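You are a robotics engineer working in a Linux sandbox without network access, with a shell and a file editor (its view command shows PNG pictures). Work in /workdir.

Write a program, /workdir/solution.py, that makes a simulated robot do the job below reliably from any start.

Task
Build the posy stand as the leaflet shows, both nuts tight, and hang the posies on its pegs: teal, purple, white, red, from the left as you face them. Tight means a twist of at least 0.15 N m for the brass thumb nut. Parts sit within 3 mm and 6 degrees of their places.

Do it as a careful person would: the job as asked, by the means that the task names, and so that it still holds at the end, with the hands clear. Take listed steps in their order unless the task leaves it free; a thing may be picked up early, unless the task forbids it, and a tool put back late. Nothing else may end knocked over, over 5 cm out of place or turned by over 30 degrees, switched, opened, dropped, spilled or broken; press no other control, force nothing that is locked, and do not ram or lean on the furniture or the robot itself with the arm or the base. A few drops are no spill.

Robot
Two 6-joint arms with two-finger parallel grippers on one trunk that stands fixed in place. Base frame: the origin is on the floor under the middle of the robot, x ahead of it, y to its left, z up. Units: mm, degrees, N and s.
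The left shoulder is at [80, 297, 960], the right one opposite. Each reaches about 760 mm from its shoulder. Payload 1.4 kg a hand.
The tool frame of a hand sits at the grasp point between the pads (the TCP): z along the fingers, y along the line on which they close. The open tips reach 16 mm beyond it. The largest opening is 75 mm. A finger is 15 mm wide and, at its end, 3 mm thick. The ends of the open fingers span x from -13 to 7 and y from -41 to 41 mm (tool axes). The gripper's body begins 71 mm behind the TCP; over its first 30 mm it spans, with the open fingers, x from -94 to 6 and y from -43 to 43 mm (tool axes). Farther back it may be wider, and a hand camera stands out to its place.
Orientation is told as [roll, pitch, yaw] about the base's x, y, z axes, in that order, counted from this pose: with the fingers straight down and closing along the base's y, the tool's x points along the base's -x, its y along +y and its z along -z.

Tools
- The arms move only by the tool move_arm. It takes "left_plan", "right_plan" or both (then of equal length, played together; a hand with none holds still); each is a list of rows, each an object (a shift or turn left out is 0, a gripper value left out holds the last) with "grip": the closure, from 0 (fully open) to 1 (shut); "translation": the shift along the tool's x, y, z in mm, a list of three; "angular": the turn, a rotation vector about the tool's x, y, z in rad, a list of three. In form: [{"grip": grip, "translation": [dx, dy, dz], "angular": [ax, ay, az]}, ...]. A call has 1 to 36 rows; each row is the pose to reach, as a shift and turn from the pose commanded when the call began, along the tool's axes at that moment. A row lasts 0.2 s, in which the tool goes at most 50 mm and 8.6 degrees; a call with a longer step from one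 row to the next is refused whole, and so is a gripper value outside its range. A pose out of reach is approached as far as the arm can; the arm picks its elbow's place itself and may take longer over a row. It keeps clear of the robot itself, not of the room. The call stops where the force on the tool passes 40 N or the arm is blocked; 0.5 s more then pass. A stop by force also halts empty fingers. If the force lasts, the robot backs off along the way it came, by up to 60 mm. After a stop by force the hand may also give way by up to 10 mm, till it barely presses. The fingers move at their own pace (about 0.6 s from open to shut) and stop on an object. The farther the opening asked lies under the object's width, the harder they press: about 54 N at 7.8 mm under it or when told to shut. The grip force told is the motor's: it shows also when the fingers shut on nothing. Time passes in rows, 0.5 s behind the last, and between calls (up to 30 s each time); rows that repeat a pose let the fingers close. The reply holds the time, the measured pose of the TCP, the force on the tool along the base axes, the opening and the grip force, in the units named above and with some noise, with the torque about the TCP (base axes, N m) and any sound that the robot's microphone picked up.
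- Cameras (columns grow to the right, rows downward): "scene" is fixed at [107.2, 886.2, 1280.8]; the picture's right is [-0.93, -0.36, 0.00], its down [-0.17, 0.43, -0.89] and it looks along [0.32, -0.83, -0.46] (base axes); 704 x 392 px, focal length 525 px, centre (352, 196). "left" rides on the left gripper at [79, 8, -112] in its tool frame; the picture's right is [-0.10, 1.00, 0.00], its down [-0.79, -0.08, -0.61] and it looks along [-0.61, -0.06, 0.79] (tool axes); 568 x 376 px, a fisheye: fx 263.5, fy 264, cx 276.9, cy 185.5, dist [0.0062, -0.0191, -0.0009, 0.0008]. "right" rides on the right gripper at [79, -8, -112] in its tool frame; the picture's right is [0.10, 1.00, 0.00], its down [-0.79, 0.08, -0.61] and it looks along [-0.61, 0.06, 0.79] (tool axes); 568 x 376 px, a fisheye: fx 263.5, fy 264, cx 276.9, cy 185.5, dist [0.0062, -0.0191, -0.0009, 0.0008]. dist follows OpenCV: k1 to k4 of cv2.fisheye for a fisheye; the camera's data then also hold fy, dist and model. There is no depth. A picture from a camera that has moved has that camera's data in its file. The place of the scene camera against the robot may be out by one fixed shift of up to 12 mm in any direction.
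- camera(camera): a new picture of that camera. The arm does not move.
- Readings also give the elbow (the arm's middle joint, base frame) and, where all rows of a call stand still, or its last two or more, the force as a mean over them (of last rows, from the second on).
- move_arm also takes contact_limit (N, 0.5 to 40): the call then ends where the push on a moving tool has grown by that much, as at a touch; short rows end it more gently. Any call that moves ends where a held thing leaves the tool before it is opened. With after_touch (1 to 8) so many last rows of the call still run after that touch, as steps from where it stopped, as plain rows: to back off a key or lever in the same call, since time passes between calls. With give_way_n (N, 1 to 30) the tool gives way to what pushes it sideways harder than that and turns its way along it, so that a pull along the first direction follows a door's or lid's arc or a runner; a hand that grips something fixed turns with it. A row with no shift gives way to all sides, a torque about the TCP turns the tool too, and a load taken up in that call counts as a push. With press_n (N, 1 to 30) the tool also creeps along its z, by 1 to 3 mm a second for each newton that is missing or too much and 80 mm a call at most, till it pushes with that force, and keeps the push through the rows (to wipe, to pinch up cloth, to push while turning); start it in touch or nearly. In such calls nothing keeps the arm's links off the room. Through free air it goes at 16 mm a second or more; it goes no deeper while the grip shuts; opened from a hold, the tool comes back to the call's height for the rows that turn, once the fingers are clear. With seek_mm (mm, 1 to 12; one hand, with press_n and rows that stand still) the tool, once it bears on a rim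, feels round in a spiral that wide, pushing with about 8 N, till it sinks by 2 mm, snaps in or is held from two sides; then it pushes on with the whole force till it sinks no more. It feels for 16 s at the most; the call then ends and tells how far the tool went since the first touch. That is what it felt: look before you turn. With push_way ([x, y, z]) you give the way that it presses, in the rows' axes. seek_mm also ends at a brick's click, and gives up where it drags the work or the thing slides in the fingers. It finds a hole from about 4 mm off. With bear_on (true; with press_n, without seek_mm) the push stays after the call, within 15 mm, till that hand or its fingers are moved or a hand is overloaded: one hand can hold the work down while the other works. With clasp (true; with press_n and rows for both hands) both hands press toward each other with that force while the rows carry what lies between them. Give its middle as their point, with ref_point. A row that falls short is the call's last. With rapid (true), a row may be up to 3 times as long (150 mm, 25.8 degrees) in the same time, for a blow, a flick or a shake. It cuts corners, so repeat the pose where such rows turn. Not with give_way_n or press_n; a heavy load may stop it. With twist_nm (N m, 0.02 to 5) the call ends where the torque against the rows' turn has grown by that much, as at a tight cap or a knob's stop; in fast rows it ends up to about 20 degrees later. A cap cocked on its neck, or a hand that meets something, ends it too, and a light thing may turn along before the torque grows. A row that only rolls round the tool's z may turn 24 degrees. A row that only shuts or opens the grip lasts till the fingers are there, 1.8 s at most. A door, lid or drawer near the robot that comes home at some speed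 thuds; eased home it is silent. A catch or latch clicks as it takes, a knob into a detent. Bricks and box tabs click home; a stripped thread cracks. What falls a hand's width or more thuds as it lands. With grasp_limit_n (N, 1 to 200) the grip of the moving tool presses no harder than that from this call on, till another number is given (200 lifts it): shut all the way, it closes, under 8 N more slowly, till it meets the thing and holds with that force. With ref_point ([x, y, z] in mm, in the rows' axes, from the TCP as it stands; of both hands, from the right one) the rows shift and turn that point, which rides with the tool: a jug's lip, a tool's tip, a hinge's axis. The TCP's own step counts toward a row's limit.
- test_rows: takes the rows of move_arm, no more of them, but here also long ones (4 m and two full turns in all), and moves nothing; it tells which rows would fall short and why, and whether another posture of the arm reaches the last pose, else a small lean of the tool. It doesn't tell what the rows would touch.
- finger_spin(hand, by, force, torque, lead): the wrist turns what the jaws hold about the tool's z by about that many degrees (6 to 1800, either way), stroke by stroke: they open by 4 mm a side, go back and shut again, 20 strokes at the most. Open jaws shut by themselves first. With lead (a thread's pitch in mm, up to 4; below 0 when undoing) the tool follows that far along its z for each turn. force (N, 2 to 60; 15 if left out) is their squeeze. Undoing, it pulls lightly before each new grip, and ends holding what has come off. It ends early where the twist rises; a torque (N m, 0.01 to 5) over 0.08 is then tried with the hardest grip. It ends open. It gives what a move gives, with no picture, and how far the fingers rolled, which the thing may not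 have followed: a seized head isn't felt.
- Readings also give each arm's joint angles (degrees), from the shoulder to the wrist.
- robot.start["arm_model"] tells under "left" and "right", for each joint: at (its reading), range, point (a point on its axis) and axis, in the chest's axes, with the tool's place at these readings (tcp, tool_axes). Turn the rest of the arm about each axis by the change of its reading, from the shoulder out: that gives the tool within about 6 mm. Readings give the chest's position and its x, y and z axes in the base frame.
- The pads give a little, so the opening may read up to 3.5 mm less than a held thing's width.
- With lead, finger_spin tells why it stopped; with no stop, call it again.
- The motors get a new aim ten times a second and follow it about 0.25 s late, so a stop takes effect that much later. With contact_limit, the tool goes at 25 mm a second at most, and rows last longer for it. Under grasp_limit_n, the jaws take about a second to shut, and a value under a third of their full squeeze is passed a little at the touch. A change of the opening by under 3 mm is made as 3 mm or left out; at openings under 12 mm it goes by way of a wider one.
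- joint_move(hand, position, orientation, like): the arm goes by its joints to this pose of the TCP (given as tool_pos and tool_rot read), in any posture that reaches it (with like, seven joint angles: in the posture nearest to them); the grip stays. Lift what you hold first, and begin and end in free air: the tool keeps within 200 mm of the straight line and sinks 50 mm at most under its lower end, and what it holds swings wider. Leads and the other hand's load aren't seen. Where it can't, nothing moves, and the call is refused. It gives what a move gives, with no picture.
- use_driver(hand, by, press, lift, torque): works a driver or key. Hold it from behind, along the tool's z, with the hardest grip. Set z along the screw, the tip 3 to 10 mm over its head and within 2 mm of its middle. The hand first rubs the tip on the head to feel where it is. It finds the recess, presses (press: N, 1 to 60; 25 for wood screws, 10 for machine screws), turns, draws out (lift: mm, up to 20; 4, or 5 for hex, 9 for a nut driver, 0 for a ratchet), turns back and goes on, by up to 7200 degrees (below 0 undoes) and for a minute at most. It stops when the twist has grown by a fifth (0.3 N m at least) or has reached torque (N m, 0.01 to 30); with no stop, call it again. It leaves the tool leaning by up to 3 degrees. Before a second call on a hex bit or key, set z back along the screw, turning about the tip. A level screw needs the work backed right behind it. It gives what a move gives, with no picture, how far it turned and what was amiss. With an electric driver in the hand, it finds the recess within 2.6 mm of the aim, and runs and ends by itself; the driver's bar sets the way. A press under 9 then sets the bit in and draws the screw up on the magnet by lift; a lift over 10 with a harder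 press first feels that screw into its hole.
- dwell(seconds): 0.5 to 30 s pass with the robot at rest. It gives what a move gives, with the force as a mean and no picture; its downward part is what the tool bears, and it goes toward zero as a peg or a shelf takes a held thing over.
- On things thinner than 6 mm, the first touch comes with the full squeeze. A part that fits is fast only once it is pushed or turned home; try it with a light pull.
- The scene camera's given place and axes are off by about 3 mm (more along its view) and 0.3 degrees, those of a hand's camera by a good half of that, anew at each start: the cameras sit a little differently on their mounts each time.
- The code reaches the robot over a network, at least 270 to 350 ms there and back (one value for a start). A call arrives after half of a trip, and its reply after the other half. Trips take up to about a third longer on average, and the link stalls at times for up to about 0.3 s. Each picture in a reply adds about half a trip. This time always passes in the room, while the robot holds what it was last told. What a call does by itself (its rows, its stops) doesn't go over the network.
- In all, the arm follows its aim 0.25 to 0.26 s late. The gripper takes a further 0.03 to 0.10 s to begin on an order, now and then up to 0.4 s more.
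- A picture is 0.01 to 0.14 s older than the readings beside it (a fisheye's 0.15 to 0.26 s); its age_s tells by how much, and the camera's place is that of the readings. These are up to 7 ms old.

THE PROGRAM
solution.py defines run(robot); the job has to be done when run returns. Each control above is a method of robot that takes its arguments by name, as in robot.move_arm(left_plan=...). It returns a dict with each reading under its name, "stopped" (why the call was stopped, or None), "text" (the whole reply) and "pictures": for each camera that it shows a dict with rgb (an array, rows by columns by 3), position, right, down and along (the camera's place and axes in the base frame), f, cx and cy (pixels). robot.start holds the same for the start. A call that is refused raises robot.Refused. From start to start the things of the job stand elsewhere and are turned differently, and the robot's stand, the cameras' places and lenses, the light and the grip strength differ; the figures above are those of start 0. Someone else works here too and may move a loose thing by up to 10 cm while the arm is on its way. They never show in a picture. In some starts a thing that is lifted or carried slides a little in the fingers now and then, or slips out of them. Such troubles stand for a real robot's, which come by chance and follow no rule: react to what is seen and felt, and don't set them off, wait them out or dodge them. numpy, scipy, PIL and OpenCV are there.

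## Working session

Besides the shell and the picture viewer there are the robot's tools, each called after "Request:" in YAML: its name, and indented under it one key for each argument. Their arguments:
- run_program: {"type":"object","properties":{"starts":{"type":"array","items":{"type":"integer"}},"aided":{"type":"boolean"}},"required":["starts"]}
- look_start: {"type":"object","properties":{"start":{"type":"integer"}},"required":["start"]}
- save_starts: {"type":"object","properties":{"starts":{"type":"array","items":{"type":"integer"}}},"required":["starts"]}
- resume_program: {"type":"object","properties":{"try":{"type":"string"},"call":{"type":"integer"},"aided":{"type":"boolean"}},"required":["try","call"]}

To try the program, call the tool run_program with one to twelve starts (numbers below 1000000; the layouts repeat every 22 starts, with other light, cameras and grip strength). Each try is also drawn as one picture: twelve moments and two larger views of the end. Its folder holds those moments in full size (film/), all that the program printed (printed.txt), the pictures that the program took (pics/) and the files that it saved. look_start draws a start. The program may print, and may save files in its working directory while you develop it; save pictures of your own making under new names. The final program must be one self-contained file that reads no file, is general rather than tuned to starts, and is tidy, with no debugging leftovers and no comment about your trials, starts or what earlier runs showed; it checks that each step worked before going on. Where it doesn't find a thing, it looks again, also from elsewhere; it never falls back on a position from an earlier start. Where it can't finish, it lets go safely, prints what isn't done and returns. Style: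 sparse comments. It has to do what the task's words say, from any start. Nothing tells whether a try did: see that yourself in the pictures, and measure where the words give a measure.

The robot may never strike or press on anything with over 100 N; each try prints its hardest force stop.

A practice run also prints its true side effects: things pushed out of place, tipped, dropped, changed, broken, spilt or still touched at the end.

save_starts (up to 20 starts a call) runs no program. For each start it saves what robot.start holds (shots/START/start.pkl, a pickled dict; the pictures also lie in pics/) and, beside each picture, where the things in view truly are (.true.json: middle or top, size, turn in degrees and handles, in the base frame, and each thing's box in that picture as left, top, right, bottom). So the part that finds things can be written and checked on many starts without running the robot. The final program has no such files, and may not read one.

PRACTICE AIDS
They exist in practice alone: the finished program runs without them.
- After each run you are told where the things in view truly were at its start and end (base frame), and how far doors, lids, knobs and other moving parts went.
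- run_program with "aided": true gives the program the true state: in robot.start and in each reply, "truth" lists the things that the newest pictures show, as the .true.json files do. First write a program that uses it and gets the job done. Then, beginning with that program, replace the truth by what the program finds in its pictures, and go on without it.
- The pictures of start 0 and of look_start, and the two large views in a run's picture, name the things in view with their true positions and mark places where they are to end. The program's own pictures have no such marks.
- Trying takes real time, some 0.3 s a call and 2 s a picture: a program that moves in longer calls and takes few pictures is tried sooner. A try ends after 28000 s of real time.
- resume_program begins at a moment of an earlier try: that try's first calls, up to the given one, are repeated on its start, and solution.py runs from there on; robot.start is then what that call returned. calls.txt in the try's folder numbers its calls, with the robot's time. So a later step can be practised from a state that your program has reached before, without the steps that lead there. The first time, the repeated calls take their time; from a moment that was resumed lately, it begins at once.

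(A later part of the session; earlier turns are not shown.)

```bash
cd /workdir/dev; cat src/d_filter.py src/e_search.py
```

```text
# Estimation

class Filter:
    def __init__(self):
        self.x, self.P = np.zeros(0), np.zeros((0, 0))

    def add(self, deviation, mean=0.0):
        block = slice(len(self.x), len(self.x) + len(deviation))
        self.x, self.P = np.pad(self.x, (0, len(deviation))), np.pad(self.P, (0, len(deviation)))
        self.x[block], self.P[block, block] = mean, np.diag(np.square(deviation))
        return block

    def loosen(self, block, deviation, keep=1.0):
        self.x[block] *= keep
        self.P[block] *= keep
        self.P[:, block] *= keep
        root = np.diag(deviation) if np.ndim(deviation) == 1 else deviation
        self.P[block, block] += root @ root.T

    def between(self, a, b):
        """b's pose in the frame of a (None: the world), and its slope in b's frame."""
        A, slope_a = a.locate() if a else (np.eye(4), 0)
        B, slope_b = b.locate()
        return inv(A) @ B, twists(inv(B)) @ (slope_b - slope_a)

    def doubt(self, a, bodies):
        """The bodies' poses in the frame of a, and their joint covariance."""
        poses, slopes = zip(*(self.between(a, b) for b in bodies))
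        H = np.vstack(slopes)
        return poses, H @ self.P @ H.T + np.diag(np.tile(scatter(0.15, 0.05) ** 2, len(bodies)))

    def learn(self, a, b, T, info, pull):
        start = self.x.copy()
        for _ in range(2):
            now, H = self.between(a, b)
            gain = self.P @ H.T @ inv(np.eye(6) + info @ H @ self.P @ H.T)
            self.x = start + gain @ (pull + info @ (H @ (self.x - start) - nudge_of(inv(T) @ now)))
        self.P -= gain @ info @ H @ self.P
        self.P = (self.P + self.P.T) / 2


class Body:
    """A pose in the filter, riding on a parent (None: the world)."""

    def __init__(self, state, parent, local, deviation):
        self.state, self.parent, self.local = state, parent, local
        self.block = state.add(deviation)

    def locate(self):
        T, H = self.parent.locate() if self.parent else (np.eye(4), np.zeros((6, len(self.state.x))))
        T = T @ self.offset
        H[:, self.block] += twists(T)
        return T, H

    @property
    def pose(self):
        return (self.parent.pose if self.parent else np.eye(4)) @ self.offset

    @property
    def offset(self):
        return self.local @ nudge(self.state.x[self.block])

    def reset(self, parent, local, deviation):
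        self.parent, self.local = parent, local
        self.state.loosen(self.block, deviation, keep=0.0)

    def loosen(self, deviation):
        self.state.loosen(self.block, deviation)

    def rides_on(self, other):
        return self.parent is other or (isinstance(self.parent, Body) and self.parent.rides_on(other))


class Part(Body):
    """While a part isn't known, its odds tell for each of the PLACES how likely it is to lie there."""
    PLACES = grid(np.arange(200, 690, 30), np.arange(-390, 460, 30), [TABLE])

    def __init__(self, state, kind, name):
        super().__init__(state, None, np.eye(4), np.ones(6))
        self.kind, self.name, self.known, self.edge = kind, name, False, None
        self.odds = np.ones(len(self.PLACES))

    def near(self, point, radius):
        return np.exp(-0.5 * (norm(self.PLACES[:, :2] - point[:2], axis=1) / radius) ** 2)

    def lose(self):
        self.odds = 0.01 + self.near(carry(self.pose, self.kind.middle), 80)
        self.lay(self.pose, 40, 30)
        self.known = False

    def flatness(self):
        return (0.8, 2.0) if self.kind is POSY else (0.15, 0.1)

    def lay(self, T, mm, degrees):
        """Starts afresh from a place on the table."""
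        height, tilt = self.flatness()
        self.reset(None, lying(self.kind, T), scatter((mm, mm, height), (tilt, tilt, degrees)))
        self.known = True


def lying(kind, T):
    return shift(T[0, 3], T[1, 3], TABLE + kind.rest) @ spin(Z, yaw_of(T))


def camera_pose(picture):
    u, _, v = np.linalg.svd(np.array([picture["right"], picture["down"], picture["along"]]).T)
    return pose(u @ v, picture["position"])


class Arm:
    """Where an arm truly is: its readings, corrected by the calibration in the filter."""
    STRAY = scatter(0.7, 0.13)

    def __init__(self, state, name, side, start):
        self.state, self.name, self.side, self.chain = state, name, side, Chain((60, 300 * side, 960))
        self.offsets = state.add(np.array([2, 2, 2, 2.5, 2.5, 2.5]) * DEG, np.array([0, 1.3, 0, 0, 0, 0]) * DEG)
        self.flex = state.add(np.array([1e-3, 0.03, 0.03, 0.25, 0.3, 0.4]) * DEG,
                              np.array([0, 0.035, 0.01, 0.4, 0.6, 0.3]) * DEG)
        self.stand = state.add(scatter((7, 4, 4), (0.4, 0.7, 0.1)), scatter(0, (0, -1.3, 0)))
        self.stray = state.add(self.STRAY)
        self.aim = self.reading(start)
        self.q, self.opening, self.held = self.chain.solve(self.aim)[0], start[name + "_gripper_width"], None
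        self.bias, self.twist = np.zeros(6), 0.0
        self.camera = Body(state, self, np.eye(4), scatter(1.5, 0.2))

    def reading(self, reply):
        return hand_pose(reply[self.name + "_tool_pos"], *reply[self.name + "_tool_rot"][::-1])

    def follow(self, T):
        q = self.chain.solve(T)[0]
        travel = norm(q - self.q)
        keep = np.exp(-travel / 0.6 - 0.015 * (travel > 0.004))
        self.state.loosen(self.stray, self.STRAY * np.sqrt(1 - keep ** 2), keep)
        self.q = q

    def frames(self, q, load=None):
        x, root = self.state.x, pose(p=self.chain.root)
        load = self.chain.weights(q.reshape(-1, 6)[-1]) if load is None else load
        frames = root @ nudge(x[self.stand]) @ inv(root) @ self.chain.frames(q + x[self.offsets] + x[self.flex] * load)
        frames[6] = frames[6] @ nudge(x[self.stray])
        return frames

    def locate(self):
        load = self.chain.weights(self.q)
        frames, H = self.frames(self.q, load), np.zeros((6, len(self.state.x)))
        H[:, self.offsets] = self.chain.screws(frames)
        H[:, self.flex] = H[:, self.offsets] * load
        H[:, self.stand], H[:, self.stray] = twists(pose(p=self.chain.root)), twists(frames[6])
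        return frames[6], H

    @property
    def pose(self):
        return self.frames(self.q)[6]

    def joints(self, T):
        """The joint readings at which the tool truly is at T, and the room to the limits."""
        guess = T
        for _ in range(3):
            q = self.chain.solve(guess)[0]
            guess = self.chain.tool(q) @ inv(self.frames(q)[6]) @ T
        q, room = self.chain.solve(guess)
        return q, np.where(norm(place(self.frames(q)[6] - T), axis=-1) < 3, room, -9)

    def room(self, T):
        """A quick guess of that room."""
        x, root = self.state.x, pose(p=self.chain.root)
        return self.chain.solve(root @ inv(root @ nudge(x[self.stand])) @ T, x[self.offsets])[1]

    def pieces(self):
        """Convex clouds of points that cover the arm."""
        frames = self.frames(self.q)
        hand = [finger(s, self.opening, part) for s in (-1, 1) for part in (FINGER[:4], FINGER[3:])] + [PALM]
        ball = unit(grid(*[(-1, 0, 1)] * 3))
        return ([carry(frames[6], cloud) for cloud in hand],
                [carry(frames[int(b[0])], b[1:4] + b[4] * ball) for b in BALLS])


# Finding things afresh

CELL = 3.0


@lru_cache(None)
def template(kind, yaw):
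    """Weights on the table's grid: positive on the part's wood or brass, negative around it."""
    reach = int(np.abs(kind.boxes).max() / CELL) + 9
    ticks = np.arange(-reach, reach + 1) * CELL
    p = carry(spin(Z, -yaw), grid(ticks, ticks, [0]))[:, :2]
    away = np.min([box_distance(p, b[:, :2]) for b in kind.boxes], 0)
    core, band = np.min([box_distance(p, b[:, :2]) for b in kind.solids], 0) < -2, (away > 7) & (away < 19)
    if kind is POSY:
        ring = np.hypot(p[:, 0] - RING, p[:, 1])
        core = (box_distance(p, box((12, -4), (40, 4))) < 0) | (np.abs(ring - RING_RADIUS) < 2)
        band = (band & (p[:, 0] > 10)) | (ring < 6)
    return (core / core.sum() - band / band.sum()).reshape(len(ticks), -1).astype(np.float32)


def candidates(view, camera, kind, area, count):
    """Poses on the table within the area where the picture, seen from above, looks like the part."""
    margin = np.abs(kind.boxes).max() + 25
    xs, ys = (np.arange(lo - margin, hi + margin, CELL) for lo, hi in area.T)
    cells = grid(xs, ys, [TABLE + 13]).reshape(len(xs), len(ys), 3)
    points = carry(inv(camera), cells)
    rgb = sample(view.rgb, view.project(points))
    seen = view.shows(points) & (camera[2, 3] - TABLE > 0.35 * norm(points, axis=-1))
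    wood = woodiness(rgb)
    if kind in (POST, RAIL) and (seen & (wood < 0.5)).any():
        pale = ramp(rgb[..., 0] / np.median(rgb[seen & (wood < 0.5), 0]), 0.9, 1.4)
        wood = wood * (0.5 + 0.5 * (pale if kind is POST else 1 - pale))
    wood = np.where(seen, wood, 0.3).astype(np.float32)
    yaws = {"nut": [0], "base": range(0, 180, 4), "rail": range(0, 180, 3),
            "post": range(0, 360, 4), "posy": range(0, 360, 8)}[kind.name]
    merits = np.array([cv2.filter2D(wood, -1, template(kind, yaw)) for yaw in yaws])
    best = np.where(box_distance(cells[..., :2], area) < 0, merits.max(0), 0)
    for _ in range(count):
        i, j = np.unravel_index(best.argmax(), best.shape)
        if best[i, j] < 0.3:
            return
        T = shift(xs[i], ys[j], TABLE + kind.rest) @ spin(Z, yaws[merits[:, i, j].argmax()])
        middle = np.mean(kind.solids[0], 0)
        yield [T, T @ about(middle, Z, 180)] if kind in (POST, RAIL) else [T]
        best[box_distance(carry(inv(T), cells)[..., :2], 0.6 * np.abs(kind.boxes).max((0, 1))[:2] * [[-1], [1]]) < 14] = 0


def tones(view, T, points, others=()):
    points = carry(T, points)
    seen = view.shows(points)
    for other, U in others:
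        seen &= ~crosses(carry(inv(U), points), place(inv(U)), other.solids[0], 1)
    return sample(view.rgb, view.project(points[None]))[0][seen] if seen.mean() > 0.6 else None


def label_side(view, T, others):
    """+1 where the base's -y face bears the label, -1 where the other does, 0 where it can't be told."""
    eye = place(inv(T))
    side = -np.sign(eye[1])
    middle, ends = (tones(view, T, grid(xs, [-45 * side], (12, 15, 18)), others)
                    for xs in (np.arange(-36, 37, 4), (-110, -100, -90, -80, 80, 90, 100, 110)))
    if middle is None or ends is None or abs(eye[1]) - 45 < 0.3 * norm(eye):
        return 0
    contrast = np.percentile(middle[:, 2], 70) / np.percentile(ends[:, 2], 70)
    return side if contrast > 1.8 else -side if contrast < 1.4 else 0


def posy_colour(view, T):
    rgb = tones(view, T, grid(np.arange(-62, -22, 2), np.arange(-12, 13, 2), [6]))
    if rgb is None:
        return None
    r, g, b = rgb.T + 8
    shares = {"red": np.mean((r > 1.7 * g) & (g < 1.25 * b)), "purple": np.mean((b > 1.25 * g) & (r > 0.98 * g)),
              "teal": np.mean((g > 1.18 * r) & (b > 1.12 * r) & (b < 1.15 * g))}
    colour = max(shares, key=shares.get)
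    if shares[colour] > 0.25:
        return colour
    return "white" if shares[colour] < 0.15 and g.std() > 0.15 * g.mean() and np.mean(r > 1.25 * b) < 0.25 else None


class World:
    """The arms and the parts, kept up to date from pictures."""
    AREA = box((150, -450), (780, 520))

    def __init__(self, start):
        self.state, self.rng = Filter(), np.random.default_rng(0)
        self.left, self.right = self.arms = [Arm(self.state, *a, start) for a in (("left", 1), ("right", -1))]
        self.base, self.rail = Part(self.state, BASE, "base"), Part(self.state, RAIL, "rail")
        self.posts = [Part(self.state, POST, "post") for _ in range(2)]
        self.nuts = [Part(self.state, NUT, "nut") for _ in range(2)]
        self.posies = [Part(self.state, POSY, colour) for colour in COLOURS]
        self.parts = [self.base, self.rail] + self.posts + self.posies + self.nuts

    def other(self, arm):
        return self.right if arm is self.left else self.left

    def view(self, arm, picture):
        view, to_camera = View(picture), inv(arm.camera.pose)
        for owner in self.arms:
            hand, rest = owner.pieces()
            for cloud in hand + (rest[-6:-4] if owner is arm else rest):
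                view.block(carry(to_camera, cloud), 3)
        return view

    def around(self, arm, parts):
        to_camera = inv(arm.camera.pose)
        return [(p.kind, to_camera @ p.pose) for p in self.parts if p.known and p not in parts]

    def accept(self, arm, part, edge):
        # Errors of the models and the lens limit what one picture can tell.
        floor = np.diag(scatter(0.08 + 4e-4 * norm(place(edge.pose)), 0.06) ** 2)
        soften = inv(np.eye(6) + edge.info @ floor)
        self.state.learn(arm.camera, part, edge.pose, soften @ edge.info, soften @ edge.pull)

    def measure(self, view, arm, parts):
        """For each part: True where it is seen, False where it should show but doesn't, else None."""
        poses, prior = self.state.doubt(arm.camera, parts)
        edges = fit(view, [(p.kind, T) for p, T in zip(parts, poses)], prior, self.around(arm, parts), self.rng)
        shown = {p: e for p, e in zip(parts, edges) if e and e.weight.sum() > 8}
        agreed = sum(e.weight.sum() * (e.match - 0.65) for e in shown.values()) > 0
        seen = dict.fromkeys(parts)
        for part, edge in shown.items():
            part.edge, seen[part] = edge, True if agreed and edge.good else False if edge.share > 0.5 else None
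            if seen[part]:
                self.accept(arm, part, edge)
        return seen

    def search(self, view, arm, parts, area):
        """Looks within the area for these parts of one kind, and takes up those that it finds."""
        kind, wanted = parts[0].kind, list(parts)
        prior = np.diag(scatter((6, 6, 8), (2, 2, 4)) ** 2)
        camera = arm.camera.pose
        for choices in candidates(view, camera, kind, area, 8):
            choices, around = inv(camera) @ choices, self.around(arm, wanted)
            middle = carry(choices[0], np.mean(kind.boxes[-1 if kind is POSY else 0], 0))
            if any(box_distance(carry(inv(U), middle), b) < 3 for k, U in around for b in k.boxes):
                continue
            fits = [fit(view, [(kind, T)], prior, around, self.rng)[0] for T in choices]
            if not all(fits):
                continue
            best, *rivals = sorted(fits, key=lambda e: -e.match)
            if (best.match < 0.72 or best.firm < 0.35 or best.share < 0.8 or best.weight.sum() < 18
                    or any(e.match > best.match - 0.04 for e in rivals)):
                continue
            part, side = wanted[0], label_side(view, best.pose, around) if kind is BASE else 1
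            if kind is POSY:
                colour = posy_colour(view, best.pose)
                part = next((p for p in wanted if p.name == colour), None)
            if side < 0:
                best, = fit(view, [(kind, best.pose @ spin(Z, 180))], prior / 100, around, self.rng)
            if part and side and best:
                part.lay(arm.camera.pose @ best.pose, 40, 15)
                self.accept(arm, part, best)
                wanted.remove(part)
            if not wanted:
                return True
        return False

    def observe(self, view, arm):
        """Updates all known parts and looks for the missing ones. Gives the outcome for each."""
        known = [p for p in self.parts if p.known and (self.base.known or p.parent is not self.base)]
        seen = self.measure(view, arm, known) if known else {}
        if any(seen.values()):
            for part in [p for p in known if seen[p] is False]:
                seen.update(self.measure(view, arm, [part]))
        elif False in seen.values():
            return seen
        for kind in (RAIL, BASE, POST, POSY, NUT):
            missing = [p for p in self.parts if p.kind is kind and not p.known]
            if missing:
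                self.search(view, arm, missing, self.AREA)
                seen.update((p, True) for p in missing if p.known)
        for part in [p for p in self.parts if not p.known]:
            part.odds *= 1 - 0.8 * self.coverage(view, arm)
        return seen

    def coverage(self, view, arm):
        """How well the picture shows each place on the table and its surroundings."""
        camera = arm.camera.pose
        around = Part.PLACES[:, None] + grid((-55, 0, 55), (-55, 0, 55), [0])
        rays = place(camera) - Part.PLACES
        return (view.shows(carry(inv(camera), around)).all(1) * ramp(unit(rays)[:, 2], 0.45, 0.8)
                * ramp(norm(rays, axis=1), 520, 380))
```

```bash
cd /workdir/dev; cat src/f_motion.py src/g_handling.py
```

```text
# Motion

SHAKE = np.outer([1, -0.85, 0.7, -0.55, 0.4, -0.25, 0.1, 0], [0.5, 0.6, -0.8, 0.8, 0.8, 0.8]) * DEG


class Setback(Exception):
    """A step went wrong in a way that a fresh attempt may mend."""


def eased(path, tools, mm, degrees):
    """Spreads a path of joint angles over rows, starting and ending gently."""
    distance, angle = gap(tools[:-1], tools[1:])
    cost = np.max([distance / mm, angle / degrees, np.abs(np.diff(path, axis=0)).max(1) / DEG / degrees], 0)
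    length = np.r_[0, np.cumsum(cost + 1e-9)]
    t = np.linspace(0, 1, int(1.5 * length[-1]) + 3)[1:]
    return np.stack([np.interp(t * t * (3 - 2 * t) * length[-1], length, joint) for joint in path.T], 1)


def through(*points):
    legs = [np.linspace(a, b, 2 + int(np.abs(b - a).max() / (2 * DEG)))[1:] for a, b in zip(points, points[1:])]
    return np.vstack([points[0]] + legs)


class Rig:
    """Moves the arms on the estimate and keeps them off the things."""

    def __init__(self, robot):
        self.robot, self.world = robot, World(robot.start)
        self.rng = np.random.default_rng(1)
        self.walls = [box((-300, -700, 0), (160, 700, 895)), box((-300, -700, 0), (125, 700, 1300))]

    def obstacles(self, arm, skip=()):
        out = [(np.eye(4), b) for b in self.walls]
        for part in self.world.parts:
            if part.known and part not in skip and not (arm and part.rides_on(arm)):
                T = part.pose
                out += [(T, b) for b in part.kind.boxes]
        return out

    def body(self, arm, q, opening, load=None):
        """Points with radii that cover the arm, and its load, at each of these joint angles."""
        frames = arm.frames(q)
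        hand = np.vstack([PALM, finger(-1, opening), finger(1, opening)] + ([] if load is None else [load]))
        balls = np.stack([carry(frames[int(b[0])], b[1:4]) for b in BALLS[4:]], -2)
        return (np.concatenate([balls, carry(frames[6], hand)], -2),
                np.r_[BALLS[4:, 4], np.full(len(PALM), 3), np.zeros(len(hand) - len(PALM))])

    def apart(self, points, radii, arm, q):
        """Clearance of such points from an arm at the joint angles q."""
        frames = arm.frames(q)
        balls = np.array([carry(frames[int(b[0])], b[1:4]) for b in BALLS])
        hand = carry(inv(frames[6]), points)
        gaps = [norm(points - ball, axis=-1) - r for ball, r in zip(balls, BALLS[:, 4])]
        wide = arm.opening / 2 + np.array([9, 25])
        gaps += [box_distance(hand, box((-30, -wide[0], -15), (7, wide[0], 16))),
                 box_distance(hand, box((-62, -wide[1], -68), (7, wide[1], -15))),
                 box_distance(hand, box((-94, -48, -101), (7, 48, -61)))]
        return (np.min(gaps, 0) - radii).min(-1)

    def clearance(self, arm, q, opening=None, load=None, obstacles=None, alone=False):
        points, radii = self.body(arm, q, arm.opening if opening is None else opening, load)
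        other = self.world.other(arm)
        least = np.inf if alone else self.apart(points, radii, other, other.q) - 8
        # The elbow and forearm stay high above everything but the other arm.
        points, radii = points[..., 5:, :], radii[5:]
        least = np.minimum(least, (points[..., 2] - TABLE - radii).min(-1) + 2)
        low, high = (points - radii[:, None]).min(1) - 35, (points + radii[:, None]).max(1) + 35
        for T, bounds in self.obstacles(arm) if obstacles is None else obstacles:
            middle, half = carry(T, bounds.mean(0)), np.abs(T[:3, :3]) @ np.ptp(bounds, axis=0) / 2
            near = ((middle + half > low) & (middle - half < high)).all(1)
            if near.any():
                gaps = box_distance((points[near] - place(T)) @ T[:3, :3], bounds) - radii
                least[near] = np.minimum(least[near], gaps.min(1))
        return least

    def load_of(self, arm):
        return carry(arm.held.offset, arm.held.kind.cloud) if arm.held else None

    def route(self, arm, goal):
        """Bends the straight path in joint space until it is free. Gives it and the clearance that it lacks."""
        load, obstacles, rng = self.load_of(arm), self.obstacles(arm), self.rng
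        ends = self.clearance(arm, np.array([arm.q, goal]), None, load, obstacles)

        def rated(stops):
            path = through(*stops)
            points = place(arm.chain.tool(path))
            near = [norm(points - points[i], axis=1) + 200 * norm(path - path[i], axis=1) for i in (0, -1)]
            wanted = np.minimum(22, np.minimum(ends[0] + 0.1 * near[0], ends[1] + 0.1 * near[1]) - 1.5)
            clear = self.clearance(arm, path, None, load, obstacles)
            lack = np.maximum(wanted - clear, 0)
            return SimpleNamespace(stops=stops, path=path, lack=lack.max(), cost=lack @ lack + 2 * len(path),
                                   free=np.all(clear > np.minimum(0.4 * wanted, wanted - 1)))

        best = now = straight = rated(arm.q + np.outer([0, 0.15, 0.4, 0.6, 0.85, 1], goal - arm.q))
        for attempt in range(600):
            if best.free and best.lack <= attempt / 25:
                return best.path, best.lack
            now = straight if attempt % 120 == 0 else now
            first, last = np.sort(rng.integers(1, 5, 2))
            stops, size = now.stops.copy(), rng.uniform(0.1, 1) * min(1.5, 0.3 + now.lack / 25)
            step = size * (rng.normal(0, 55, 3) + (-35, 0, 35))
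            turn = nudge(size * rng.normal(0, 1, 6) * scatter(0, 14))
            stops[first:last + 1], room = arm.chain.solve(pose(p=step) @ arm.chain.tool(stops[first:last + 1]) @ turn)
            if room.min() > -15:
                stops[1:-1] = np.clip(stops[1:-1], Chain.LOW + DEG, Chain.HIGH - DEG)
                now = min(now, rated(stops), key=lambda r: r.cost)
                best = min(best, now, key=lambda r: (not r.free, r.cost))
        raise Setback("no free way for the %s arm" % arm.name)

    def note(self, reply):
        for arm in self.world.arms:
            arm.follow(arm.reading(reply))
            arm.opening, arm.twist = reply[arm.name + "_gripper_width"], reply[arm.name + "_ft_torque"][2]

    def play(self, arm, path, grips=None, **options):
        """Commands these joint angles, one a row."""
        for first in range(0, len(path), 36):
            tools = arm.chain.tool(np.array(path[first:first + 36]))
            rows = [{"translation": d[:3].tolist(), "angular": d[3:].tolist()} for d in nudge_of(inv(arm.aim) @ tools)]
            for row, grip in zip(rows, grips[first:] if grips else ()):
                row["grip"] = grip
            reply = self.robot.move_arm(**{arm.name + "_plan": rows}, **options)
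            self.note(reply)
            arm.aim = arm.reading(reply) if reply["stopped"] else tools[-1]
            for holder in self.world.arms:
                if holder.held and not grips and holder.opening < holder.held.kind.width - 6:
                    part, holder.held = holder.held, None
                    part.lose()
                    raise Setback("the %s slipped out" % part.name)
            if reply["stopped"]:
                raise Setback(reply["stopped"])

    def command(self, arm):
        return arm.chain.solve(arm.aim)[0]

    def lead(self, arm, q, push=None):
        """How far the soft joints are commanded past q to bear the load and to push (point, force)."""
        frames, part = arm.frames(q), arm.held
        loads = [push] if push else []
        if part:
            loads.append((carry(frames[6] @ part.offset, part.kind.middle), part.kind.weight * Z))
        return arm.bias + sum(arm.chain.torques(frames, *load) for load in loads) / Chain.STIFFNESS

    def follow(self, arm, path, mm, degrees, push=None, shake=0.0):
        """Runs along a path that starts where the arm is. A fading shake at its end frees the joints."""
        start, end = self.command(arm) - arm.q, self.lead(arm, path[-1], push)
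        length = np.r_[0, np.cumsum(norm(np.diff(path, axis=0), axis=1) + 1e-6)]
        path = path + start + np.outer(length / length[-1], end - start)
        rows = eased(path, arm.chain.tool(path), mm, degrees)
        self.play(arm, np.vstack([rows, rows[-1] + shake * SHAKE if shake else rows[-1:]]))

    def reach(self, arm, T):
        q, room = arm.joints(T)
        if room.min() < -1:
            raise Setback("out of the %s arm's reach" % arm.name)
        return q

    def travel(self, arm, T):
        path, lack = self.route(arm, self.reach(arm, T))
        self.follow(arm, path, *np.array((26, 4.5) if arm.held else (36, 5.5)) / (1 + lack / 10))

    def curve(self, arm, tools, mm, degrees, push=None, shake=0.0):
        """Runs through tool poses, the first of which is about where the tool is."""
        self.follow(arm, np.vstack([arm.q, self.reach(arm, tools)[1:]]), mm, degrees, push, shake)

    def line(self, arm, T, mm=14.0, push=None, shake=0.0):
        self.follow(arm, self.reach(arm, blend(arm.pose, T, np.linspace(0, 1, 12))), mm, 3, push, shake)

    def settle(self, arm, T, within, point=(0, 0, 0), tries=4):
        """Brings this point of the tool, in free air, to where it is at the pose T."""
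        for _ in range(tries):
            self.line(arm, T, 10, shake=1.0)
            lag = np.clip(self.reach(arm, T) - arm.q, -1.5 * DEG, 1.5 * DEG)
            arm.bias += lag * (0.25 + 0.5 * ramp(np.abs(lag), 0.3 * DEG, 0.9 * DEG))
            if norm((carry(T, point) - carry(arm.pose, point)) * (1, 1, 0.6)) < within:
                return True
        return False

    def grip(self, arm, opening, limit=200):
        closure = float(np.clip(1 - opening / 75, 0, 1))
        self.play(arm, [self.command(arm)] * 2, [closure] * 2, grasp_limit_n=limit)

    def picture(self, arm):
        return self.robot.camera(camera=arm.name)["pictures"][arm.name]

    def look(self, arm):
        view = self.world.view(arm, self.picture(arm))
        return view, self.world.observe(view, arm)

    def park(self, arm):
        T = hand_pose((270, 390 * arm.side, 1010), 20 * arm.side, -10)
        if gap(arm.pose, T)[0] > 30:
            self.travel(arm, T)

    def viewpoint(self, arm, target, prefer, distance=(150, 230), avoid=(), skip=()):
        """A tool pose from which the camera sees the target; prefer rates the directions toward the camera."""
        count, rng, other = 3000, self.rng, self.world.other(arm)
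        toward = np.arctan2(*(target - arm.chain.root)[1::-1]) / DEG
        R = hand_pose((0, 0, 0), toward + rng.uniform(-70, 70, count), rng.uniform(-80, 10, count),
                      rng.uniform(-35, 35, count))
        side, up = rng.uniform(-0.65, 0.65, count), rng.uniform(0.1, 0.5, count)
        ray = unit(np.c_[np.tan(side), -np.tan(up), np.ones(count)])
        far = rng.uniform(*distance, count)
        seen_at = carry(arm.camera.offset, ray * far[:, None])
        tools = pose(p=target - np.einsum("nij,nj->ni", R[:, :3, :3], seen_at)) @ R
        q, room = arm.joints(tools)
        eyes = carry(tools, place(arm.camera.offset))
        merit = (prefer(unit(eyes - target)) - far / 400 + np.minimum(room, 12) / 30
                 - 0.5 * ramp(np.hypot(0.55 * side, up), 0.36, 0.22) - 0.08 * norm(q - arm.q, axis=1))
        order = [i for i in np.argsort(-merit) if room[i] > 3][:240]
        obstacles, hiding = self.obstacles(arm), self.obstacles(arm, skip)
        for first in range(0, len(order), 30):
            chosen = np.array(order[first:first + 30])
            free = self.clearance(arm, q[chosen], None, self.load_of(arm), obstacles) > 22
            for busy in avoid:
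                free &= self.apart(*self.body(arm, q[chosen], arm.opening), other, busy) > 30
            sight = target + (eyes[chosen] - target)[:, None] * np.linspace(0.2, 1, 12)[:, None]
            free &= self.apart(sight, 0, other, avoid[-1] if len(avoid) else other.q) > 4
            for T, bounds in hiding:
                free &= ~crosses(carry(inv(T), sight[:, 0]), carry(inv(T), sight[:, -1]), bounds, 3)
            if free.any():
                return tools[chosen[free][0]]
        return None


# Picking and placing

HOVER = 45.0


def holds(kind, places, yaws, pitches, tip=3.5):
    """Tool poses in the frame of a lying part, with the fingertips this high over the table."""
    x, yaw, pitch = grid(places, yaws, pitches).T
    R = hand_pose((0, 0, 0), yaw, pitch)
    pad, lowest = carry(R, (-1, 0, 8)), carry(R, [(6, 0, 16), (-8, 0, 16)])[..., 2].min(1)
    return shift(x - pad[:, 0], -pad[:, 1], tip - kind.rest - lowest) @ R


def any_holds(kind):
    """Costs and holds for merely moving a part."""
    places = {"post": (50, 80, 110, 140), "rail": (0, -60, 60), "nut": (0,), "posy": (24,)}[kind.name]
    G = holds(kind, places, range(0, 360, 20 if kind is NUT else 180), (41, 30, 15, 0, -12, -25, -38))
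    return np.abs(G[:, 0, 3] - kind.middle[0]) / 300 + 0.5 * np.abs(G[:, 2, 2] + 0.98), G


def strain(arm, tools):
    """A cost for how near the arm comes to its limits over each series of poses."""
    room = arm.room(tools).min(-1)
    return np.where(room > 3.5, 1 - np.minimum(room, 16) / 16, np.inf)


def cheapest(moves, ends, stop):
    """The cheapest series of (spot, way) from spot 0, where each way takes a part up and puts it down."""
    so_far, links, best, least = np.r_[0, stop[1:] + np.inf], [], [], np.inf
    for _ in range(4):
        total = so_far[:, None] + ends
        if total.min() < least:
            least, (spot, way) = total.min(), np.unravel_index(total.argmin(), total.shape)
            best = [(spot, moves.shape[1] + way)]
            for sources, ways in links[::-1]:
                way = ways[spot]
                best[:0], spot = [(sources[way], way), (spot, way)], sources[way]
        taken = so_far[:, None] + moves
        put = taken.min(0) + moves
        links.append((taken.argmin(0), put.argmin(1)))
        so_far = put.min(1) + stop
    return best


def raised(T, heights):
    """Each of the poses T at each of these heights above it."""
    return shift(z=np.array(heights, float)) @ T[..., None, :, :]


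class Handler(Rig):
    """Finds, picks up and moves the parts."""

    def __init__(self, robot):
        super().__init__(robot)
        self.ground, self.goal, self.reserved, self.whim = None, None, [], 0.0

    def survey(self):
        world = self.world
        for arm in world.arms:
            self.park(arm)
            self.grip(arm, 0)
            arm.camera.local = inv(arm.chain.tool(arm.q)) @ camera_pose(self.picture(arm))
        views = [((340, 170, 1040), -20, -20, 0), ((400, 110, 1000), -35, -25, 15), ((330, 120, 930), 25, -25, -10),
                 ((400, 120, 900), -80, -10, 0), ((400, 150, 920), -20, -55, -15), ((330, 200, 890), -35, 8, 0)]
        for arm in world.arms:
            for (x, y, z), yaw, pitch, roll in views:
                self.travel(arm, hand_pose((x, y * arm.side, z), yaw * arm.side, pitch, roll * arm.side))
                self.look(arm)
            self.park(arm)
        for part in world.parts:
            self.find(part)
        self.bound_ground()

    def bound_ground(self):
        """Keeps the work to the stretch of table on which the parts lie."""
        world = self.world
        ends = np.vstack([carry(p.pose, p.kind.cloud) for p in world.parts])
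        back = carry(world.base.pose, BASE.cloud)[:, 0].max()
        self.ground = box((185, ends[:, 1].min() - 20), (back + 10, ends[:, 1].max() + 45))
        # The leaflet leans back behind the base.
        self.walls.append(box((back + 80, world.base.pose[1, 3] - 330, 800), (1200, 1200, 1020)))

    def find(self, part):
        """Looks for a missing part wherever it is likeliest to be."""
        for attempt in range(16):
            if part.known:
                return
            spot = max(part.PLACES, key=lambda p: part.odds @ part.near(p, 50))
            part.odds *= 1 - 0.4 * part.near(spot, 60)
            self.inspect(spot, lambda v: v[:, 2] + 0.4 * self.rng.random(len(v)), (230, 350))
        if not part.known:
            raise Setback("can't find the " + part.name)

    def inspect(self, target, prefer, distance, skip=()):
        """Looks at a point with whichever free hand gets the better view."""
        for arm in sorted(self.world.arms, key=lambda a: self.rng.normal(0, 60) - target[1] * a.side):
            other = self.world.other(arm)
            if not arm.held:
                if not other.held:
                    self.park(other)
                T = self.viewpoint(arm, target, prefer, distance, skip=skip)
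                if T is not None:
                    self.grip(arm, 0)
                    self.travel(arm, T)
                    return self.look(arm)[1]
        return {}

    def tightness(self, arm, tools, opening, obstacles, least=1.5):
        """A cost for how near the arm comes to things at these poses."""
        q, room = arm.joints(tools)
        clear = self.clearance(arm, q, opening, None, obstacles, True) - least
        if clear.min() < 0 or room.min() < 1:
            return np.inf
        return ramp(clear.min(), 4, 0) + 2 * ramp(clear[-1], 16, 0)

    def spots(self, part):
        """Free places on the table for a part, with the room around each: now, and off what is reserved."""
        cells = grid(*(np.arange(lo, hi, 4) for lo, hi in self.ground.T), [TABLE + 12])
        count, kind = 30000 if part.kind in (POST, RAIL) else 3000, part.kind
        xy = self.rng.uniform(*self.ground, (count, 2))
        poses = shift(*xy.T, TABLE + kind.rest) @ spin(Z, self.rng.uniform(-180, 180, count))
        points = carry(poses, np.unique(kind.cloud * (1, 1, 0), axis=0))[..., :2]
        space, rooms = np.minimum(20 - box_distance(cells[:, :2], self.ground), 40), []
        for things in (self.obstacles(None, [part]), self.reserved):
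            for T, bounds in things:
                space = np.minimum(space, box_distance(carry(inv(T), cells), bounds))
            plan = np.pad(space.reshape(len(np.unique(cells[:, 0])), -1), 1)
            index = np.clip(np.int32((points - self.ground[0]) / 4 + 1.5), 0, np.array(plan.shape) - 1)
            rooms.append(plan[index[..., 0], index[..., 1]].min(1))
        chosen = np.union1d(*(np.flatnonzero(room > 16)[:800] for room in rooms))
        return poses[chosen], rooms[0][chosen], rooms[1][chosen]

    def in_the_way(self, part, things):
        points = carry(part.pose, part.kind.cloud)
        return any(box_distance(carry(inv(T), points), bounds).min() < 10 for T, bounds in things)

    def plan(self, part, options):
        """The first of the fewest and easiest moves that end with a part taken by one of the options.

        An option is a cost, an arm and a hold. Gives arm, hold and where to put the part (None: keep it).
        """
        kind, obstacles = part.kind, self.obstacles(None, [part])
        poses, room, lasting = self.spots(part)
        distance, angle = gap(part.pose, poses)
        stop = np.r_[np.inf, 3 - room / 40 + distance / 700 + angle / 300 * (kind is not NUT)]
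        stay = np.where(np.r_[not self.in_the_way(part, self.reserved), lasting > 16], 0, np.inf)
        poses = np.concatenate([part.pose[None], poses])
        ways = [(cost, arm, G) for arm in self.world.arms for cost, G in zip(*any_holds(kind))]
        moves, ways = len(ways), ways + options
        costs = np.array([cost + self.rng.uniform(0, self.whim) + strain(arm, raised(poses @ G, (0, HOVER)))
                          for cost, arm, G in ways]).T
        costs[:, moves:] += stay[:, None]
        checked, fresh = set(), [(0, way) for way in np.flatnonzero(costs[0] < np.inf)]
        for _ in range(400):
            for spot, way in fresh:
                _, arm, G = ways[way]
                tight = self.tightness(arm, raised(poses[spot] @ G, (0, 20, HOVER)), kind.width + 9,
                                       obstacles + (self.coming(part) if way >= moves else []))
                costs[spot, way] += tight
                if spot and tight > 0.5:
                    distance, angle = gap(poses[spot], poses[1:])
                    costs[1:, way] += 0.3 * ((distance < 40) & (angle < 30))
            checked.update(fresh)
            steps = cheapest(costs[:, :moves], costs[:, moves:], stop)
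            fresh = [step for step in steps if step not in checked]
            if not steps:
                break
            if not fresh:
                return (*ways[steps[0][1]][1:], poses[steps[1][0]] if len(steps) > 1 else None)
        raise Setback("can't get at the " + part.name)

    def coming(self, part):
        """What will stand in the room by the time that this part is needed."""
        return [] if self.goal is None else [(self.goal, b) for b in FRAME[:{RAIL: 2, POSY: 4}.get(part.kind, 3)]]

    def make_ready(self, part, options):
        """Moves a part until it lies clear and one of the options can take it. Gives that arm and hold."""
        for _ in range(5):
            self.find(part)
            arm, G, T = self.plan(part, options)
            if T is None:
                return arm, G
            self.pick(arm, part, G)
            self.put_down(arm, T)
        raise Setback("can't get at the " + part.name)

    def fetch(self, part, options):
        arm, G = self.make_ready(part, options)
        self.pick(arm, part, G)
        return arm

    def make_way(self, arm, tools):
        """Parks the other arm if it is near any of these poses."""
        other = self.world.other(arm)
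        points, radii = self.body(arm, through(arm.q, *self.reach(arm, tools)), 40, self.load_of(arm))
        if self.apart(points, radii, other, other.q).min() < 50:
            self.park(other)

    def confirm(self, arm, part):
        """Measures a lying part from close by, with a second look from higher up if in doubt."""
        start = arm.pose
        for height in (0, 50):
            if height and arm.room(shift(z=height) @ start) > 2:
                self.travel(arm, shift(z=height) @ start)
            part.loosen(scatter((2.5, 2.5, 0), (0, 0, 2)))
            view, seen = self.look(arm)
            if seen[part]:
                return
        part.lose()
        self.world.search(view, arm, [part], place(part.pose)[:2] + box((-130, -130), (130, 130)))
        raise Setback("the %s isn't where it was" % part.name)

    def pick(self, arm, part, G):
        width = part.kind.width
        self.make_way(arm, raised(part.pose @ G, (HOVER, 0)))
        q = self.reach(arm, raised(part.pose @ G, (0, 20)))
        opening = next(width + extra for extra in (22, 16, 12, 9) if extra == 9 or self.clearance(
            arm, q, width + extra, None, self.obstacles(arm, [part]), True).min() > min(extra / 4, 5))
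        self.grip(arm, max(opening, 45))
        self.travel(arm, shift(z=HOVER) @ part.pose @ G)
        self.confirm(arm, part)
        self.grip(arm, opening)
        self.settle(arm, shift(z=28) @ part.pose @ G, 1.5, tries=2)
        self.settle(arm, part.pose @ G, 1.0, tries=2)
        self.grip(arm, 0)
        if abs(arm.opening - width + 1) > 3.5:
            self.grip(arm, opening)
            self.line(arm, shift(z=HOVER) @ arm.pose)
            part.lose()
            raise Setback("missed the " + part.name)
        self.seize(arm, part, G)
        self.line(arm, shift(z=HOVER) @ arm.pose, 10)

    def seize(self, arm, part, G):
        """The pads centre and square the part; it stays as it lay along them."""
        d = nudge_of(inv(arm.pose) @ part.pose @ G) * (1, 0, 1, 0, 1, 0)
        local = nudge(d) @ inv(G)
        play = scatter((1.5, 0.4, 1.5), (0.6, 1.5, 0.6) if part.kind in (POST, RAIL) else (3, 3, 3))
        part.reset(arm, local, twists(inv(local)) * play)
        arm.held = part

    def check_hold(self, arm, *watchers):
        """Measures anew how the part lies in the fingers, as it may have slid."""
        part = arm.held
        part.loosen(twists(inv(part.offset)) * scatter((2, 0.05, 2), (0.1, 3, 0.1)))
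        return [self.look(eye)[1][part] for eye in (arm,) + watchers]

    def put_down(self, arm, T):
        part = arm.held
        self.make_way(arm, raised(T @ inv(part.offset), (HOVER, 0)))
        self.travel(arm, shift(z=HOVER) @ T @ inv(part.offset))
        self.check_hold(arm)
        self.line(arm, shift(z=8) @ T @ inv(part.offset))
        self.line(arm, shift(z=-2) @ T @ inv(part.offset), 4)
        self.let_go(arm, part.kind.width + 12)
        part.lay(part.pose, 2, 2)
        self.line(arm, shift(z=HOVER) @ arm.pose)

    def lay_aside(self, arm):
        """Puts the held part on the nearest free place that the hand can get to."""
        part = arm.held
        poses, room, _ = self.spots(part)
        distance, angle = gap(part.pose, poses)
        tools = raised(poses @ inv(part.offset), (0, 20, HOVER))
        costs = strain(arm, tools) - room / 40 + distance / 300 + angle / 200
        for i in np.argsort(costs)[:200]:
            if costs[i] + self.tightness(arm, tools[i], part.kind.width + 12, self.obstacles(arm), -3) < np.inf:
                return self.put_down(arm, poses[i])
        raise Setback("no place to put the %s down" % part.name)

    def let_go(self, arm, opening):
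        arm.held = None
        self.grip(arm, opening)
```

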